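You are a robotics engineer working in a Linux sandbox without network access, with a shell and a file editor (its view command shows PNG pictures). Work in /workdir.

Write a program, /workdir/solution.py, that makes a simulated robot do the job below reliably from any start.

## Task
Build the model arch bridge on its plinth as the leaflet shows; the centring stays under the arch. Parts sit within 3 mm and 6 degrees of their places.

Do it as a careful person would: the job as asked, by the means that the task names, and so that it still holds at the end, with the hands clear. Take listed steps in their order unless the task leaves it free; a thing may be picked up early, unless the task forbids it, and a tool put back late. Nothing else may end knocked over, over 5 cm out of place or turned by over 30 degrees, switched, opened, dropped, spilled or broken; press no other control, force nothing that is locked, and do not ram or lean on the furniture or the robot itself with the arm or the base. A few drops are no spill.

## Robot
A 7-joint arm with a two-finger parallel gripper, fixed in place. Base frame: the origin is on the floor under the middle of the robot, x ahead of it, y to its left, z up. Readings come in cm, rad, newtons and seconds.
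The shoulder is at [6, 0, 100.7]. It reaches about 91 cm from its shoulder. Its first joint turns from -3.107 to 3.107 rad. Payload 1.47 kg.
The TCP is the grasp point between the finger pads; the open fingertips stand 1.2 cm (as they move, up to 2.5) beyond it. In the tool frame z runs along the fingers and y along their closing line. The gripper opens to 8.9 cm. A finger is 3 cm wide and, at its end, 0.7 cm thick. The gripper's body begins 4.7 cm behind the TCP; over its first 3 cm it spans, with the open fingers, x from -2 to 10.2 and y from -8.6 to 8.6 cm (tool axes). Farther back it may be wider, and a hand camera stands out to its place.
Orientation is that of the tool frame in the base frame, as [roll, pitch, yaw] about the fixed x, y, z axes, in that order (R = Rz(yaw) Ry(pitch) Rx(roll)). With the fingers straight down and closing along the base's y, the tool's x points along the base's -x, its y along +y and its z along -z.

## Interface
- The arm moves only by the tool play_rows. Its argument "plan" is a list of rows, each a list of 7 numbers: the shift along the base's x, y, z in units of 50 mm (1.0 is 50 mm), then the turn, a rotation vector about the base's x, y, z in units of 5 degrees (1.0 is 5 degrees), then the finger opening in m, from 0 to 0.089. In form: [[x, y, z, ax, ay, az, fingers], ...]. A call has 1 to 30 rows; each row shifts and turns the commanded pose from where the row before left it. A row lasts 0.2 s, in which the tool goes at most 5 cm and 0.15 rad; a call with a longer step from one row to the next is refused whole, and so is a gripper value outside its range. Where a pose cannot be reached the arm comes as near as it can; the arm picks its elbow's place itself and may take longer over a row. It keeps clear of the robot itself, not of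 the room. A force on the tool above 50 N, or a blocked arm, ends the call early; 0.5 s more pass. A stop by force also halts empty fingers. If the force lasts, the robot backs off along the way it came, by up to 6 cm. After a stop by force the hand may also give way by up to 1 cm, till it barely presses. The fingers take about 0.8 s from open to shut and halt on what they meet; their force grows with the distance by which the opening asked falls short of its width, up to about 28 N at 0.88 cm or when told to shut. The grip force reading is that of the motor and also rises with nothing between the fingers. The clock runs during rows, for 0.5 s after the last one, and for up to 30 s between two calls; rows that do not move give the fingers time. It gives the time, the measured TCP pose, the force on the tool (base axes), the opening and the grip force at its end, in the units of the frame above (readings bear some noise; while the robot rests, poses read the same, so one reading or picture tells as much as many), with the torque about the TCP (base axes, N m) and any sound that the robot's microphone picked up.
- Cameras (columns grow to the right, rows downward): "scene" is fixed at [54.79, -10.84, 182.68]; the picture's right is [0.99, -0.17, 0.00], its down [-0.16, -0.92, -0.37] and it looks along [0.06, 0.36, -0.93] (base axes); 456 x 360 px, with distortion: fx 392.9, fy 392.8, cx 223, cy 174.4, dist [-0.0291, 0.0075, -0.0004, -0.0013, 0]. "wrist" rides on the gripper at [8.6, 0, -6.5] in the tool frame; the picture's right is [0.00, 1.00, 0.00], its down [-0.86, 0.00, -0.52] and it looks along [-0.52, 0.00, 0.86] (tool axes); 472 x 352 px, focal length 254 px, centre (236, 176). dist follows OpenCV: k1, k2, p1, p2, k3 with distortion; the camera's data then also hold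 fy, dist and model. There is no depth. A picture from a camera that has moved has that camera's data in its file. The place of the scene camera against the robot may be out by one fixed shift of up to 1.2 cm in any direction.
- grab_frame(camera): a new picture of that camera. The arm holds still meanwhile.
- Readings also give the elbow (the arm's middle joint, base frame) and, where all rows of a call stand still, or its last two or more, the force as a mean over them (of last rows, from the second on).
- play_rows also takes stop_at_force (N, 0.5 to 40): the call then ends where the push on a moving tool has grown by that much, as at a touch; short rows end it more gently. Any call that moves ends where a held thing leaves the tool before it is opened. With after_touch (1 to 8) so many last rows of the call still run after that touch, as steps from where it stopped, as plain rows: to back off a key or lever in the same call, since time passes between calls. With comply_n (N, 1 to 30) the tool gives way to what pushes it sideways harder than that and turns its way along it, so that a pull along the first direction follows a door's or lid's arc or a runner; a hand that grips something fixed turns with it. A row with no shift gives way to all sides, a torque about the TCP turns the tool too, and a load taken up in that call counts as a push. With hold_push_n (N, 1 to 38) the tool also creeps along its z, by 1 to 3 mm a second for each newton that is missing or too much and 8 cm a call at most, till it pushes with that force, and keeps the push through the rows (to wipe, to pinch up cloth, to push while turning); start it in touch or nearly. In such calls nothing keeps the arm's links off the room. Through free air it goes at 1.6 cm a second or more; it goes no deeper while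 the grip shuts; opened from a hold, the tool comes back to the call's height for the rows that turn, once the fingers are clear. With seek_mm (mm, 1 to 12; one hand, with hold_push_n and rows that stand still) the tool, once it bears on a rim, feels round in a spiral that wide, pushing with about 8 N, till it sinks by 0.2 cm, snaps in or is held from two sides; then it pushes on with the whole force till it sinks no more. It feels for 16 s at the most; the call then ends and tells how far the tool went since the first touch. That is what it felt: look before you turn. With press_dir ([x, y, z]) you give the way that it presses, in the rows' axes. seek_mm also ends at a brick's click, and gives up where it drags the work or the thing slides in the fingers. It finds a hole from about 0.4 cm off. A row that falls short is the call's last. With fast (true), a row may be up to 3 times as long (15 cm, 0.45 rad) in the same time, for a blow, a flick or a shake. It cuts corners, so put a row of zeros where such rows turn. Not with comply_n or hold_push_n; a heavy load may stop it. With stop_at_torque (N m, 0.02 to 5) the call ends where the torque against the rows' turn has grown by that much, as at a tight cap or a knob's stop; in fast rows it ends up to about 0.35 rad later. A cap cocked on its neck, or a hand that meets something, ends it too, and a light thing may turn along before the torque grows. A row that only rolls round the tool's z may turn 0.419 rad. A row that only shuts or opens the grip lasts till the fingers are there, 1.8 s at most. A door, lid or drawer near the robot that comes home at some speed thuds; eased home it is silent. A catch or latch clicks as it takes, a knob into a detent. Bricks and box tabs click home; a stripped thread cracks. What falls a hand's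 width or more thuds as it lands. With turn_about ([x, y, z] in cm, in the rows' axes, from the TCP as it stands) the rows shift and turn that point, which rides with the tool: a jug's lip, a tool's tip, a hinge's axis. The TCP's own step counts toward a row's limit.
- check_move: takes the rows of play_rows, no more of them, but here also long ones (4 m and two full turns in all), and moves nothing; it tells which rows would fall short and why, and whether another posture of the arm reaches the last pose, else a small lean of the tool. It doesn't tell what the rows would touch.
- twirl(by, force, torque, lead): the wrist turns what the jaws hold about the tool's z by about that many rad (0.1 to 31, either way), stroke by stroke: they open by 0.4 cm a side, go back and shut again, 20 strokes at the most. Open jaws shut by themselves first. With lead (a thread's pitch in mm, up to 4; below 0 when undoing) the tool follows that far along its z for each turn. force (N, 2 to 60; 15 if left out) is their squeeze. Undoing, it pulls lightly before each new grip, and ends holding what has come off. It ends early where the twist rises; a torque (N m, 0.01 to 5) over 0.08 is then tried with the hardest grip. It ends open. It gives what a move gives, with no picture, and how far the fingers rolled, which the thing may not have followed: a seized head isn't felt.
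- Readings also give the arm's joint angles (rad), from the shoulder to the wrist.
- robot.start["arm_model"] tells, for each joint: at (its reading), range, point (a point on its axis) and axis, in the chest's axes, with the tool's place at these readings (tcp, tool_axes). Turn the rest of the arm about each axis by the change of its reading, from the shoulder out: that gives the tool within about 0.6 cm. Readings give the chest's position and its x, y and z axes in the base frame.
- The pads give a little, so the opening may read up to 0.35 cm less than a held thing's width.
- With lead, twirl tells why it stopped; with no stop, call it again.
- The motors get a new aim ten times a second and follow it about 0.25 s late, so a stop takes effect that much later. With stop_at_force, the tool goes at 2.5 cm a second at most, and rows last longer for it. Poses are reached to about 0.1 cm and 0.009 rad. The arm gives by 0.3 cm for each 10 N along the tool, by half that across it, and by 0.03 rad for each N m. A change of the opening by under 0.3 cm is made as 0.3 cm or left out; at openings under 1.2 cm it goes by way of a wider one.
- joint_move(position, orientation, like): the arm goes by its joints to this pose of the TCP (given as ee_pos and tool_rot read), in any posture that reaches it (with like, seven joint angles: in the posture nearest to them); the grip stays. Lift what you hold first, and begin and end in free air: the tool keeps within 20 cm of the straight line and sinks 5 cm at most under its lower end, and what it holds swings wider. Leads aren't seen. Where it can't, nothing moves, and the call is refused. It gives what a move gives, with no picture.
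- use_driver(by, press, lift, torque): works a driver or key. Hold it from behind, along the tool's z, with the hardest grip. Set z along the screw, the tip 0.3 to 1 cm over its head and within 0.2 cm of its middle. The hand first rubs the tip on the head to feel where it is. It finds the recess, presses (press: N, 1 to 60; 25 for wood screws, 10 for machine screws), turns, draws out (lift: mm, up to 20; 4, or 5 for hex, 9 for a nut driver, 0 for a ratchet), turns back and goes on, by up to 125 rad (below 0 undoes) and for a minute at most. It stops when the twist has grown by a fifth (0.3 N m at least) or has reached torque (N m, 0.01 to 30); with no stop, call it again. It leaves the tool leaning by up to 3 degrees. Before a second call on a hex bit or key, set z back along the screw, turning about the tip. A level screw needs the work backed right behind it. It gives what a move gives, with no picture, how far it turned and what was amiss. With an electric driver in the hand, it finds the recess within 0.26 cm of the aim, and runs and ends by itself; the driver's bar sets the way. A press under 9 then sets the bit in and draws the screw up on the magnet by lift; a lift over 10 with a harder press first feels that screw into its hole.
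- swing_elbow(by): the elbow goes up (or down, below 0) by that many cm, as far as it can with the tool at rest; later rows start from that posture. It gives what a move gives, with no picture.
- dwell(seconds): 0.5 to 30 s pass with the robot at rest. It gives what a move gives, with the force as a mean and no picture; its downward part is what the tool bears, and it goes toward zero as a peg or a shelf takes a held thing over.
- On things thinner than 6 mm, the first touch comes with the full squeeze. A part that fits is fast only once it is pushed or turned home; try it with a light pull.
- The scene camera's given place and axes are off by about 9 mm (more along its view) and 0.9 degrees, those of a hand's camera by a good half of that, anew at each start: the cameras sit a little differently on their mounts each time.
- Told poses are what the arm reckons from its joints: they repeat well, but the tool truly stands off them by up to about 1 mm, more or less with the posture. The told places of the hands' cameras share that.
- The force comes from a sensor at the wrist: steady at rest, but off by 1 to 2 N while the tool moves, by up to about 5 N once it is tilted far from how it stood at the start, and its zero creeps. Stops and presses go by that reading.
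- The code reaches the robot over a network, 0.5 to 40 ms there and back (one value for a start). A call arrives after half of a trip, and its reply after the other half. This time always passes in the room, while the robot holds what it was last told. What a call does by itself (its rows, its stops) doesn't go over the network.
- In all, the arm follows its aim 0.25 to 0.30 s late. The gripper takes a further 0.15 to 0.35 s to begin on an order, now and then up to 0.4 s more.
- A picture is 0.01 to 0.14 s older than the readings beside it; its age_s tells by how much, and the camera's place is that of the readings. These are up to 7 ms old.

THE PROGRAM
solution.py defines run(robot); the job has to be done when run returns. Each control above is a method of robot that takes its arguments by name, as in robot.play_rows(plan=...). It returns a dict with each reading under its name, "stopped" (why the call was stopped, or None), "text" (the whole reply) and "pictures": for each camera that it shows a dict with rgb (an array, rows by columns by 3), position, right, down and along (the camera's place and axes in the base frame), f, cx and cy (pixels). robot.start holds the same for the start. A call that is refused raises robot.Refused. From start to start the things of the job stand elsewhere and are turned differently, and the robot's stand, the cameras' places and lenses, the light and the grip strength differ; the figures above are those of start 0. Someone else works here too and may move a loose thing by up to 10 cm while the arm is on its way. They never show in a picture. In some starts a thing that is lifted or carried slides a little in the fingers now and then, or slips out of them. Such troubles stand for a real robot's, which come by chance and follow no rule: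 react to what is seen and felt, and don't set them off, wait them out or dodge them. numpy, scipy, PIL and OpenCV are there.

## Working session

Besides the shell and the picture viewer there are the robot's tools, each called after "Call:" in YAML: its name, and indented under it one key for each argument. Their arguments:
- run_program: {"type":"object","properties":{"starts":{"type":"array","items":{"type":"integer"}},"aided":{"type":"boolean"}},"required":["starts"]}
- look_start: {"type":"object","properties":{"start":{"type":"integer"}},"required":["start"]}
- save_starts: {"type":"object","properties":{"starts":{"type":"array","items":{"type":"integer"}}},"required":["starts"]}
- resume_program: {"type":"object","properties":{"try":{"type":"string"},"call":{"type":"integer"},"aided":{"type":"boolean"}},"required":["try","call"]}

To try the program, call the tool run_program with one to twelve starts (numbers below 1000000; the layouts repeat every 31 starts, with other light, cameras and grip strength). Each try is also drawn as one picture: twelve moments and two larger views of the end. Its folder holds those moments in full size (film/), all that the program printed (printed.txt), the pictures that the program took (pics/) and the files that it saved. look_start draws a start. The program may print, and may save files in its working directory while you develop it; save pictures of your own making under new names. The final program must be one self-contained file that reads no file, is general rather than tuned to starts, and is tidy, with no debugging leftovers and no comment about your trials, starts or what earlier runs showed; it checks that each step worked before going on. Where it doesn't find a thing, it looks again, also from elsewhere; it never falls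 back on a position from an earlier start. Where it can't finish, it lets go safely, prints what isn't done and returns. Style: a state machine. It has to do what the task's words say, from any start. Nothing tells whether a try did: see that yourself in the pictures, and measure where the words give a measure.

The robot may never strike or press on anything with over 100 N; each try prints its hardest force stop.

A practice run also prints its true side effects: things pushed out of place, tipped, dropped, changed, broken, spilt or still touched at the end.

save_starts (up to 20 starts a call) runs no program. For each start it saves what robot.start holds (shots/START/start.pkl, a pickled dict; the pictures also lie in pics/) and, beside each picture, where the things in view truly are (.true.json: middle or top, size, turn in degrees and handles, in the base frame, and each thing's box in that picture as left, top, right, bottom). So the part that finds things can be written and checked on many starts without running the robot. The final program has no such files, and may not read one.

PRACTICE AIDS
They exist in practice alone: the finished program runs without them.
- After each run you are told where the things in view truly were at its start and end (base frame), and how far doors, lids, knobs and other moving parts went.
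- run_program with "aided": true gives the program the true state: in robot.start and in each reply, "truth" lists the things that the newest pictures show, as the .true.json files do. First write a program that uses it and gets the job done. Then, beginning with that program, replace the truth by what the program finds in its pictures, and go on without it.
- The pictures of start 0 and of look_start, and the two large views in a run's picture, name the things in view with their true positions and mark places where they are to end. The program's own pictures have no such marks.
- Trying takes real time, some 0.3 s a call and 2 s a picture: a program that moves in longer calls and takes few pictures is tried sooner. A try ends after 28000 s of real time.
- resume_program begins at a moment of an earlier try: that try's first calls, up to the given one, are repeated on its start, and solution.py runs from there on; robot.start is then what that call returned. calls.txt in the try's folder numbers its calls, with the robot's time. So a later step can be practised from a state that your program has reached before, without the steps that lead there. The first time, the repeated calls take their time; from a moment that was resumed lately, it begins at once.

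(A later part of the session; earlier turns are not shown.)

Call:
run_program:
  starts: [4,11,21]
  aided: true

```text
start 4: the program ran to its end; ended at 288 s after 167 calls; force stops 0; side effects: arch stone is still touched; picture: runs/010_start4/film.png
truly, at the start (base frame, cm): bridge pier middle [42.1, 52.5, 86.8], turned 119.0 degrees; bridge pier middle [80.3, 14.1, 86.8], turned -98.0 degrees; arch centring middle [32.8, 48.5, 84.7], turned -28.0 degrees; arch stone middle [24.7, 43.8, 82.9], turned -51.0 degrees; arch stone middle [30.8, 37.8, 82.9], turned -48.0 degrees; arch stone middle [59.8, 8.8, 82.9], turned -42.0 degrees; arch stone middle [63.8, 2.0, 82.9], turned 101.0 degrees; keystone middle [65.5, 15.3, 83.1], turned 43.0 degrees; roadway middle [44.9, 23.0, 82.4], turned -44.0 degrees; bridge plinth middle [54.1, 32.2, 82.3], turned -45.0 degrees; model board middle [52.0, 30.1, 80.7], turned -45.0 degrees
truly, at the end (base frame, cm): bridge pier middle [46.9, 39.3, 88.0], turned 135.0 degrees; bridge pier middle [61.4, 24.9, 88.2], turned -45.0 degrees; arch centring middle [53.9, 32.2, 85.9], turned -45.0 degrees; arch stone middle [24.7, 43.8, 82.9], turned -51.0 degrees; arch stone middle [59.4, 26.9, 92.3], turned -46.0 degrees; arch stone middle [63.8, 2.0, 82.9], turned 101.0 degrees; roadway middle [44.9, 23.0, 82.4], turned -44.0 degrees; bridge plinth middle [54.0, 32.2, 82.3], turned -45.0 degrees; model board middle [52.0, 30.1, 80.7], turned -45.0 degrees; bridge leaflet middle [69.6, 47.7, 93.3], turned -45.0 degrees; booklet middle [99.7, 13.4, 80.3], turned -52.0 degrees; booklet middle [99.7, 13.4, 80.1], turned -41.0 degrees
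line_up: the arch stone has slid too far in the fingers to be set there
Not done: left lower stone, right lower stone, left upper stone, right upper stone, keystone, roadway

start 11: the program ran to its end; ended at 208 s after 122 calls; force stops 0; side effects: none; picture: runs/010_start11/film.png
truly, at the start (base frame, cm): bridge pier middle [46.3, 41.8, 86.8], turned -8.0 degrees; bridge pier middle [78.9, 7.9, 86.8], turned 124.0 degrees; arch centring middle [37.8, 36.4, 84.7], turned -42.0 degrees; arch stone middle [28.3, 33.2, 82.9], turned -51.0 degrees; arch stone middle [31.7, 27.5, 82.9], turned -137.0 degrees; arch stone middle [78.4, -2.8, 82.9], turned 149.0 degrees; arch stone middle [72.9, -7.6, 82.9], turned -71.0 degrees; keystone middle [67.1, -3.0, 83.1], turned -112.0 degrees; roadway middle [48.4, 12.4, 82.4], turned -44.0 degrees; lease middle [1.4, 69.3, 80.0], its own corners [[-1.7, 87.2, 80.0], [-16.5, 72.4, 80.0], [4.5, 51.4, 80.0], [19.3, 66.2, 80.0]], 100% lying open; loan card middle [41.0, 62.2, 80.1], turned -135.0 degrees
truly, at the end (base frame, cm): bridge pier middle [50.5, 28.7, 88.0], turned 135.0 degrees; bridge pier middle [64.7, 14.5, 88.0], turned -45.0 degrees; arch centring middle [37.8, 36.4, 84.7], turned -42.0 degrees; arch stone middle [28.3, 33.2, 82.9], turned -51.0 degrees; arch stone middle [31.7, 27.5, 82.9], turned -137.0 degrees; arch stone middle [78.4, -2.8, 82.9], turned 149.0 degrees; arch stone middle [72.9, -7.6, 82.9], turned -71.0 degrees; keystone middle [67.1, -3.0, 83.1], turned -112.0 degrees; roadway middle [48.4, 12.4, 82.4], turned -44.0 degrees; bridge plinth middle [57.6, 21.6, 82.3], turned -45.0 degrees; model board middle [55.5, 19.4, 80.7], turned -45.0 degrees;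 bridge leaflet middle [73.2, 37.1, 93.3], turned -45.0 degrees; booklet middle [103.2, 2.8, 80.3], turned -52.0 degrees; booklet middle [103.2, 2.8, 80.1], turned -41.0 degrees; staple strip middle [106.1, 22.6, 80.3], turned 135.0 degrees
inspect: no viewpoint can be reached
Not done: centring, left lower stone, right lower stone, left upper stone, right upper stone, keystone, roadway

start 21: the program ran to its end; ended at 509 s after 286 calls; force stops 0; side effects: none; picture: runs/010_start21/film.png
truly, at the start (base frame, cm): bridge pier middle [35.0, 52.0, 86.8], turned 135.0 degrees; bridge pier middle [78.3, 10.0, 86.8], turned 140.0 degrees; arch centring middle [30.8, 43.5, 84.7], turned -42.0 degrees; arch stone middle [21.2, 40.3, 82.9], turned -51.0 degrees; arch stone middle [25.5, 34.6, 82.9], turned 71.0 degrees; arch stone middle [54.1, 3.9, 82.9], turned 47.0 degrees; arch stone middle [68.6, 2.8, 82.9], turned -38.0 degrees; keystone middle [61.8, 9.5, 83.1], turned 87.0 degrees; roadway middle [41.4, 19.4, 82.4], turned -44.0 degrees
truly, at the end (base frame, cm): bridge pier middle [43.4, 35.8, 88.0], turned 135.0 degrees; bridge pier middle [57.6, 21.6, 88.0], turned -45.0 degrees; arch centring middle [50.4, 28.8, 85.9], turned 135.0 degrees; arch stone middle [45.9, 33.4, 87.5], turned 135.0 degrees; arch stone middle [55.0, 24.2, 87.5], turned 135.0 degrees; arch stone middle [48.0, 31.3, 89.7], turned 135.0 degrees; arch stone middle [53.0, 26.3, 89.6], turned -45.0 degrees; keystone middle [61.8, 9.4, 83.1], turned 88.0 degrees; roadway middle [41.4, 19.4, 82.4], turned -44.0 degrees; model board middle [48.4, 26.5, 80.7], turned -45.0 degrees; bridge plinth middle [50.5, 28.7, 82.3], turned -45.0 degrees; bridge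 leaflet middle [66.1, 44.2, 93.3], turned -45.0 degrees; booklet middle [96.2, 9.9, 80.3], turned -52.0 degrees; booklet middle [96.2, 9.9, 80.1], turned -41.0 degrees; staple strip middle [99.0, 29.7, 80.3], turned 135.0 degrees
truly, parts that move: label printer print key slides from 0 (shut) to 3 (open) mm: -0 at the start, -0 to -0 on the way, -0 at the end
take: the keystone doesn't come up
Not done: keystone, roadway
```

```bash
cd /workdir; ls; wc -l src/*; ls runs | tail -20
```

```text
build.sh
data
dev.py
exp1.py
exp2.py
exp3.py
exp4.py
fing.py
geo.py
lib.py
mont.py
pics
runs
shots
show.py
show2.py
solution.py
src
start0
surv.py
t_board.py
t_col.py
t_e.py
t_find.py
t_kin.py
t_plan.py
t_r.py
t_steps.py
v
   87 src/a_head.py
   94 src/b_kin.py
  128 src/c_shape.py
  126 src/d_kit.py
  208 src/e_see.py
   60 src/f_find.py
  142 src/f_parts.py
   49 src/g_room.py
  149 src/h_arm.py
  111 src/i_grips.py
  144 src/j_bench.py
  126 src/k_plan.py
  231 src/m_job.py
 1655 total
005_start1
006_start0
007_start1
008_start0
008_start1
009_start33
009_start34
009_start35
009_start36
009_start37
009_start38
009_start39
009_start40
009_start41
009_start42
009_start43
009_start44
010_start11
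010_start21
010_start4
```

```bash
cd /workdir; cat src/a_head* src/b_kin* src/c_shape* src/d_kit*
```

```text
"""Builds the model arch bridge on its plinth.

Lengths are in cm and angles in rad; a pose is a 4 x 4 matrix.  The "site" frame lies on the board under
the middle of the plinth, with x along the bridge, y towards the leaflet and z up.
"""
import functools

import cv2
import numpy as np
from scipy.linalg import block_diag
from scipy.optimize import linear_sum_assignment
from scipy.spatial import ConvexHull
from scipy.spatial.transform import Rotation

DEG = np.pi / 180
X, Y, Z = np.eye(3)


# ---------------------------------------------------------------- poses

def turn(vector):
    """Rotation matrix of a rotation vector (or of a stack of them)."""
    return Rotation.from_rotvec(vector).as_matrix()


def turn_vector(matrix):
    return Rotation.from_matrix(matrix).as_rotvec()


def pose(place=(0, 0, 0), rotation=np.eye(3)):
    out = np.eye(4)
    out[:3, :3], out[:3, 3] = rotation, place
    return out


def inverse(p):
    return pose(-p[:3, :3].T @ p[:3, 3], p[:3, :3].T)


def apply(p, points):
    return np.asarray(points) @ p[:3, :3].T + p[:3, 3]


def shifted(p, shift):
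    """The pose (or each of a stack) shifted in the base frame."""
    out = np.array(p)
    out[..., :3, 3] += shift
    return out


def nudged(p, step):
    """The pose shifted by step[:3] and turned about its own origin by step[3:]."""
    return pose(p[:3, 3] + step[:3], turn(step[3:]) @ p[:3, :3])


def difference(a, b):
    """The step that nudges pose a to pose b."""
    return np.r_[b[:3, 3] - a[:3, 3], turn_vector(b[:3, :3] @ a[:3, :3].T)]


def norm(v):
    return np.sqrt(np.sum(np.square(v), axis=-1))


def unit(v):
    return v / np.maximum(norm(v), 1e-12)[..., None]


def wrapped(angle):
    return (angle + np.pi) % (2 * np.pi) - np.pi


def within(value, bounds):
    return (value > bounds[0]) & (value < bounds[1])


def poses(places, rotations):
    """A stack of poses."""
    out = np.tile(np.eye(4), (len(rotations), 1, 1))
    out[:, :3, :3], out[:, :3, 3] = rotations, places
    return out


def hand_turn(yaw, tilt=0.0):
    """Tool axes with the camera on the side `yaw`; a positive tilt swings the fingers towards that side."""
    return turn(Z * yaw) @ turn(-Y * tilt) @ np.diag([1.0, -1.0, -1.0])


# ---------------------------------------------------------------- the arm's kinematics

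def about_y(angle):
    c, s, out = np.cos(angle), np.sin(angle), np.zeros(np.shape(angle) + (3, 3))
    out[..., 0, 0], out[..., 0, 2], out[..., 1, 1], out[..., 2, 0], out[..., 2, 2] = c, s, 1, -s, c
    return out


def about_z(angle):
    c, s, out = np.cos(angle), np.sin(angle), np.zeros(np.shape(angle) + (3, 3))
    out[..., 0, 0], out[..., 0, 1], out[..., 1, 0], out[..., 1, 1], out[..., 2, 2] = c, -s, s, c, 1
    return out


class Kinematics:
    """Closed-form kinematics of the arm, whose joints turn about z, y, z, y, z, y, z when it stands upright."""

    def __init__(self, start):
        model = start["arm_model"]
        points = np.vstack([model["point"], model["tcp"]])
        axes = unit(np.array(model["axis"], float))
        for i, angle in enumerate(model["at"]):
            back = turn(-axes[i] * angle)
            points[i + 1:] = (points[i + 1:] - points[i]) @ back.T + points[i]
            axes[i + 1:] = axes[i + 1:] @ back.T
        points[:, 1] = 0
        self.shoulder = np.array(start["chest position"]) + points[1]
        self.upper, self.fore, self.hand = points[3] - points[1], points[5] - points[3], points[7] - points[5]
        self.low, self.high = np.array(model["range"]).T

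    def forward(self, q):
        """Tool poses, elbows and wrists for a stack of joint angles."""
        q = np.atleast_2d(q).T
        upper = about_z(q[0]) @ about_y(q[1]) @ about_z(q[2])
        fore = upper @ about_y(q[3])
        hand = fore @ about_z(q[4]) @ about_y(q[5])
        elbow = self.shoulder + upper @ self.upper
        wrist = elbow + fore @ self.fore
        tool = np.tile(np.eye(4), (q.shape[1], 1, 1))
        tool[:, :3, :3], tool[:, :3, 3] = hand @ about_z(q[6] + np.pi), wrist + hand @ self.hand
        return tool, elbow, wrist

    def postures(self, tools, steps=96):
        """All postures for a stack of tool poses: the index of the pose, the joint angles and their strain."""
        last = np.linspace(self.low[6] + 0.06, self.high[6] - 0.06, steps)
        hand = tools[:, None, :3, :3] @ about_z(-last - np.pi)
        reach = tools[:, None, :3, 3] - hand @ self.hand - self.shoulder
        a, b = norm(self.upper), norm(self.fore)
        which, k = np.nonzero((norm(reach) < a + b - 0.03) & (norm(reach) > 22))
        hand, reach, last = hand[which, k], reach[which, k], last[k]
        straight = np.arctan2(self.upper[0], self.upper[2]) - np.arctan2(self.fore[0], self.fore[2])
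        bend = straight + np.arccos((norm(reach) ** 2 - a * a - b * b) / (2 * a * b))
        line = unit(self.upper + about_y(bend) @ self.fore)
        across = np.cross(Y, line)
        roll_axis = about_y(bend)[:, :, 2]
        u = unit(reach)
        e1 = unit(np.cross(np.cross(Z, u), u))
        e2 = np.cross(u, e1)
        pitch_axis = hand[:, :, 1]
        c1, c2 = np.sum(e1 * pitch_axis, 1), np.sum(e2 * pitch_axis, 1)
        ratio = -np.sum(roll_axis * line, 1) * np.sum(u * pitch_axis, 1) / (
            np.sum(roll_axis * across, 1) * np.hypot(c1, c2) + 1e-12)
        ok = np.tile(np.flatnonzero(np.abs(ratio) < 1), 2)
        swivel = wrapped(np.arctan2(c2, c1)[ok] + np.repeat([1, -1], len(ok) // 2) * np.arccos(ratio[ok]))
        ok, swivel = ok[np.abs(swivel) < 1.75], swivel[np.abs(swivel) < 1.75]
        down = np.cos(swivel)[:, None] * e1[ok] + np.sin(swivel)[:, None] * e2[ok]
        own = np.stack([across[ok], np.broadcast_to(Y, (len(ok), 3)), line[ok]], 1)
        upper = np.stack([down, np.cross(u[ok], down), u[ok]], 2) @ own
        wrist = (upper @ about_y(bend[ok])).transpose(0, 2, 1) @ hand[ok]
        q = np.stack([np.arctan2(upper[:, 1, 2], upper[:, 0, 2]), np.arccos(np.clip(upper[:, 2, 2], -1, 1)),
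                      np.arctan2(upper[:, 2, 1], -upper[:, 2, 0]), bend[ok],
                      np.arctan2(-wrist[:, 0, 1], wrist[:, 1, 1]), np.arctan2(-wrist[:, 2, 0], wrist[:, 2, 2]),
                      last[ok]], 1)
        mirrored = q * [1, -1, 1, 1, 1, 1, 1] + [np.pi, 0, np.pi, 0, 0, 0, 0]
        mirrored[:, [0, 2]] = wrapped(mirrored[:, [0, 2]])
        q, which, swivel = np.vstack([q, mirrored]), np.tile(which[ok], 2), np.tile(swivel, 2)
        room = np.minimum(q - self.low, self.high - q)
        strain = (0.6 * swivel ** 2 + 0.12 * q[:, 4] ** 2 + 0.1 * q[:, 2] ** 2
                  + 6 * np.sum(np.maximum(0.5 - room, 0) ** 2, 1) + 6 * np.maximum(straight + 0.6 - q[:, 3], 0) ** 2)
        ok = room.min(1) > 0.05
        return which[ok], q[ok], strain[ok]

    def best(self, tools, near=None, pull=0.08):
        """For each tool pose the least strained posture (close to `near`, if given); strain is inf if none."""
        tools = np.reshape(tools, (-1, 4, 4))
        angles, strains = np.zeros((len(tools), 7)), np.full(len(tools), np.inf)
        for first in range(0, len(tools), 500):
            which, q, strain = self.postures(tools[first:first + 500], 96 if len(tools) > 20 else 600)
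            rank = strain if near is None else strain + pull * np.sum((q - near) ** 2, 1)
            order = np.argsort(-rank)
            angles[first + which[order]], strains[first + which[order]] = q[order], strain[order]
        return angles, strains


# ---------------------------------------------------------------- shapes

class Solid:
    """A convex body: its corners, and its faces as outward normals with offsets."""

    def __init__(self, corners):
        self.corners = np.array(corners, float)
        hull = ConvexHull(self.corners)
        faces = np.unique(hull.equations.round(6), axis=0)
        self.normals, self.offsets, self.volume = faces[:, :3], faces[:, 3], hull.volume
        self.middle = self.corners.mean(0)
        self.radius = norm(self.corners - self.middle).max()

    def distance(self, points):
        """How far the points lie outside (never overrated); below zero inside."""
        return np.max(points @ self.normals.T + self.offsets, axis=-1)

    def hides(self, eye, points, margin=0.0):
        """Whether the body, grown by the margin, lies between the eye and each point."""
        outside = self.normals @ eye + self.offsets - margin
        rate = (points - eye) @ self.normals.T
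        rate = np.where(np.abs(rate) < 1e-9, 1e-9, rate)
        cut = -outside / rate
        return np.max(np.where(rate < 0, cut, 0), axis=-1) < np.min(np.where(rate > 0, cut, 1), axis=-1)


def box(xs, ys, zs):
    return Solid([(x, y, z) for x in xs for y in ys for z in zs])


def slab(outline, half):
    """The convex outline in the x-z plane, drawn out to y = +-half."""
    return Solid([(x, y, z) for x, z in outline for y in (-half, half)])


def slab_edges(outline, half):
    """Edges (start, end, face normal, face normal, face width, face width) of an anticlockwise outline drawn out."""
    points = np.array([(x, 0.0, z) for x, z in outline])
    sides = np.roll(points, -1, 0) - points
    normals, lengths = unit(np.cross(Y, sides)), norm(sides)
    edges = []
    for i, point in enumerate(points):
        for side in (-Y, Y):
            edges.append((point + half * side, point + sides[i] + half * side, normals[i], side, 2 * half, 3.0))
        edges.append((point - half * Y, point + half * Y, normals[i - 1], normals[i], lengths[i - 1], lengths[i]))
    return edges


def box_edges(xs, ys, zs):
    middle = Y * np.mean(ys)
    outline = [(xs[0], zs[0]), (xs[1], zs[0]), (xs[1], zs[1]), (xs[0], zs[1])]
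    edges = slab_edges(outline, (ys[1] - ys[0]) / 2)
    sizes = np.array([xs[1] - xs[0], ys[1] - ys[0], zs[1] - zs[0]])
    return [(a + middle, b + middle, m, n, np.abs(n) @ sizes, np.abs(m) @ sizes) for a, b, m, n, _, _ in edges]


def drawn_edges(points, normal=Z, width=9.0):
    """The closed border of a patch that lies flat on a face."""
    points = np.array(points, float)
    return [(a, b, normal, normal, width, width) for a, b in zip(points, np.roll(points, -1, 0))]


def ring(x, z, radius, count=10):
    return [(x + radius * np.cos(a), radius * np.sin(a), z) for a in np.arange(count) * 2 * np.pi / count]


class Shape:
    """The room that a thing takes (convex solids) and its looks: its edges and the range of log(red / green)."""

    def __init__(self, name, solids, edges, redness=(-9, 9)):
        self.name, self.solids, self.redness = name, solids, redness
        self.starts, self.ends, self.normal_a, self.normal_b, self.width_a, self.width_b = (
            np.array(column, float) for column in zip(*edges))
        self.corners = np.vstack([s.corners for s in solids])
        self.middle = (self.corners.min(0) + self.corners.max(0)) / 2
        self.radius = norm(self.corners - self.middle).max()
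        self.weights = np.minimum(5 / norm(self.ends - self.starts), 1)
        self.core = np.vstack([0.45 * s.middle + 0.55 * s.corners for s in solids if s.radius > 1.5])
        self.volume = sum(s.volume for s in solids)
        self.balance = sum(s.volume * s.middle for s in solids) / self.volume
        self._samples = {}

    def distance(self, points):
        return np.min([solid.distance(points) for solid in self.solids], axis=0)

    def resting_turns(self):
        """A rotation for each face on which the shape can lie on a level top."""
        hull = Solid(self.corners)
        depths = -(hull.normals @ self.balance + hull.offsets)
        stable = hull.distance(self.balance + hull.normals * depths[:, None]) < 1e-4
        return np.array([Rotation.align_vectors([-Z], [normal])[0].as_matrix() for normal in hull.normals[stable]])

    def samples(self, spacing):
        """Points along the edges, their directions, and the edge that each lies on."""
        spacing = 0.1 * 1.3 ** round(np.log(spacing / 0.1) / np.log(1.3))
        if spacing not in self._samples:
            counts = np.maximum(np.round(norm(self.ends - self.starts) / spacing).astype(int) - 1, 1)
            edge = np.repeat(np.arange(len(counts)), counts)
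            part = np.concatenate([np.arange(1, n + 1) / (n + 1) for n in counts])[:, None]
            along = (self.ends - self.starts)[edge]
            self._samples[spacing] = self.starts[edge] + part * along, unit(along), edge
        return self._samples[spacing]


class Thing:
    """A shape at a pose in the base frame."""

    def __init__(self, shape, at):
        self.shape, self.at = shape, at

    @property
    def middle(self):
        return apply(self.at, self.shape.middle)

    def hides(self, eye, points, margin=0.0):
        back = inverse(self.at)
        eye, points = apply(back, eye), apply(back, points)
        hidden = np.zeros(points.shape[:-1], bool)
        ray = unit(points - eye)
        near = norm(np.cross(self.shape.middle - eye, ray)) < self.shape.radius + 2 * max(margin, 0)
        if near.any():
            hidden[near] = np.any([solid.hides(eye, points[near], margin) for solid in self.shape.solids], axis=0)
        return hidden

    def distance(self, points):
        return self.shape.distance(apply(inverse(self.at), points))


# ---------------------------------------------------------------- the kit

HALF = 2.2                    # half the width of every part
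WEDGE = 24 * DEG              # the angle that one stone spans
INNER, OUTER, KEY_OUTER = 7.5, 10.3, 10.8
FLOOR = 1.2                   # the floor of the plinth's pocket, over the board
RAIL = 1.7                    # the top of the rails round that pocket
ARCH_CENTRE = -1.0            # over the pocket's floor
PIER_TOP, PEG_TOP, PEG_X = 9.8, 10.6, 11.5
PIER_X = 10.0                 # from the middle of the bridge to a pier's origin
DESK = -1.5                   # the desk's top, over the board
BOARD_X, BOARD_Y = (-34.0, 34.0), (-17.5, 11.5)
WATER_X, WATER_Y = 6.04, (2.41, 4.71)
PALE, WOODEN, RED = (-0.06, 0.36), (0.1, 0.52), (0.4, 1.3)


def on_arch(radius, angle):
    return radius * np.sin(angle), ARCH_CENTRE + radius * np.cos(angle)


def stone_shape(name, outer, redness):
    """The origin is the middle of the narrow face, on which the stone stands."""
    low, high = INNER * np.sin(WEDGE / 2), outer * np.sin(WEDGE / 2)
    height = (outer - INNER) * np.cos(WEDGE / 2)
    outline = [(-low, 0), (low, 0), (high, height), (-high, height)]
    return Shape(name, [slab(outline, HALF)], slab_edges(outline, HALF), redness)


def pier_shape():
    """The origin is the middle of the foot; the seat for the arch faces -x."""
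    nose, seat = (np.subtract(on_arch(r, 2.5 * WEDGE), (PIER_X, 0)) for r in (INNER, OUTER))
    inside, outside = seat[0] + 0.5, -nose[0]
    outline = [(nose[0], 0), (outside, 0), (outside, PIER_TOP), (inside, PIER_TOP), (inside, seat[1]), seat, nose]
    peg = PEG_X - PIER_X
    solids = [box((inside, outside), (-HALF, HALF), (0, PIER_TOP)),
              slab([outline[0], (inside + 1, 0), (inside + 1, seat[1]), seat, nose], HALF),
              box((peg - 0.3, peg + 0.3), (-0.3, 0.3), (PIER_TOP - 1, PEG_TOP))]
    return Shape("pier", solids, distinct(slab_edges(outline, HALF)), PALE)


def centring_shape():
    right = [(6.45, 0), (6.45, 2.78), on_arch(INNER, 1.5 * WEDGE), on_arch(INNER, 0.5 * WEDGE)]
    outline = right + [(-x, z) for x, z in right[::-1]]
    return Shape("centring", [slab(outline, HALF)], distinct(slab_edges(outline, HALF)), WOODEN)


def roadway_shape():
    ends, deck = (-13.5, 13.5), 0.7
    boxes = [(ends, (-HALF, HALF), (0, deck)), (ends, (-HALF, -1.7), (deck, 1.9)), (ends, (1.7, HALF), (deck, 1.9))]
    edges = [edge for sizes in boxes for edge in box_edges(*sizes)]
    for x in (-PEG_X, PEG_X):
        edges += drawn_edges(ring(x, deck, 0.35, 8))
    return Shape("roadway", [box(*sizes) for sizes in boxes], edges, PALE)


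def plinth_shape():
    def frame(x, ys, z):
        return [(-x, ys[0], z), (x, ys[0], z), (x, ys[1], z), (-x, ys[1], z)]

    edges = [e for e in box_edges((-15.46, 15.46), (-4.97, 4.97), (0, FLOOR)) if e[0][2] + e[1][2] == 0]
    edges += drawn_edges(frame(15.28, (-4.74, 4.74), RAIL))
    solids = [box((-15.4, 15.4), (-4.9, 4.9), (0, FLOOR))]
    for side in (-1, 1):
        edges += drawn_edges(frame(WATER_X, np.multiply(WATER_Y, side), RAIL))
        solids += [box((-15.2, 15.2), (2.28 * side, 4.7 * side), (0, RAIL)),
                   box((13.58 * side, 15.2 * side), (-4.7, 4.7), (0, RAIL))]
    return Shape("plinth", solids, edges)


def distinct(edges):
    """Without the shallow creases, which hardly show."""
    return [edge for edge in edges if np.dot(edge[2], edge[3]) < 0.8]


def plain(name, *solids):
    """A shape that is kept clear of, but not looked for."""
    return Shape(name, list(solids), drawn_edges(solids[0].corners[:2]))


STONE, KEYSTONE = stone_shape("arch stone", OUTER, PALE), stone_shape("keystone", KEY_OUTER, RED)
PIER, CENTRING, ROADWAY, PLINTH = pier_shape(), centring_shape(), roadway_shape(), plinth_shape()
KIT = {ROADWAY: 1, PIER: 2, CENTRING: 1, KEYSTONE: 1, STONE: 4}
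BOARD = plain("board", box(BOARD_X, BOARD_Y, (-9, 0)))
DESK_TOP = plain("desk", box((-150, 150), (-22, 90), (-9, DESK)))
DESK_THINGS = plain("things on the desk", box((-150, -49), (-22, 90), (DESK, 5)), box((51, 150), (-22, 90), (DESK, 3)),
                    box((-150, 150), (30, 90), (DESK, 8)), box((-150, 150), (38, 90), (DESK, 22)))
LEAFLET = plain("leaflet", Solid([(x, y, z) for x in (-21, 21) for y, z in ((12.0, DESK), (32, DESK), (20.6, 25.2),
                                                                           (22, 25.2))]))

UNSEEN = plain("room where parts may stand", box((-48, 48), (-22, 26), (DESK, 11)))
UNSURE = plain("room where anything may stand", box((-70, 70), (-25, 90), (DESK, 17)),
               box((-28, 28), (6, 90), (DESK, 32)))


class Slot:
    """A part's place in the site frame, the leaflet's step that fills it, and the height to line up at."""

    def __init__(self, name, shape, step, at, hover):
        self.name, self.shape, self.step, self.hover = name, shape, step, hover
        self.ways = [at] if shape is PIER else [at, at @ pose(rotation=about_z(np.pi))]

    def nearest(self, site, at):
        """Of the ways round that the part fits, the pose nearest to `at`."""
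        return min((site @ way for way in self.ways), key=lambda way: norm(difference(at, way)[3:]))

    def miss(self, site, thing):
        """How far the thing's middle lies from the place (cm), and how far it is turned (rad)."""
        way = self.nearest(site, thing.at)
        return norm(apply(way, self.shape.middle) - thing.middle), norm(difference(thing.at, way)[3:])


def in_arch(wedges):
    x, z = on_arch(INNER * np.cos(WEDGE / 2), wedges * WEDGE)
    return pose((x, 0, FLOOR + z), about_y(wedges * WEDGE))


SLOTS = [Slot("left pier", PIER, 1, pose((-PIER_X, 0, FLOOR), about_z(np.pi)), 2.0),
         Slot("right pier", PIER, 1, pose((PIER_X, 0, FLOOR)), 2.0),
         Slot("centring", CENTRING, 2, pose((0, 0, FLOOR)), 5.5),
         Slot("left lower stone", STONE, 3, in_arch(-2), 5.0),
         Slot("right lower stone", STONE, 3, in_arch(2), 5.0),
         Slot("left upper stone", STONE, 4, in_arch(-1), 3.5),
         Slot("right upper stone", STONE, 4, in_arch(1), 3.5),
         Slot("keystone", KEYSTONE, 5, in_arch(0), 4.0),
         Slot("roadway", ROADWAY, 6, pose((0, 0, FLOOR + PIER_TOP)), 2.5)]
```

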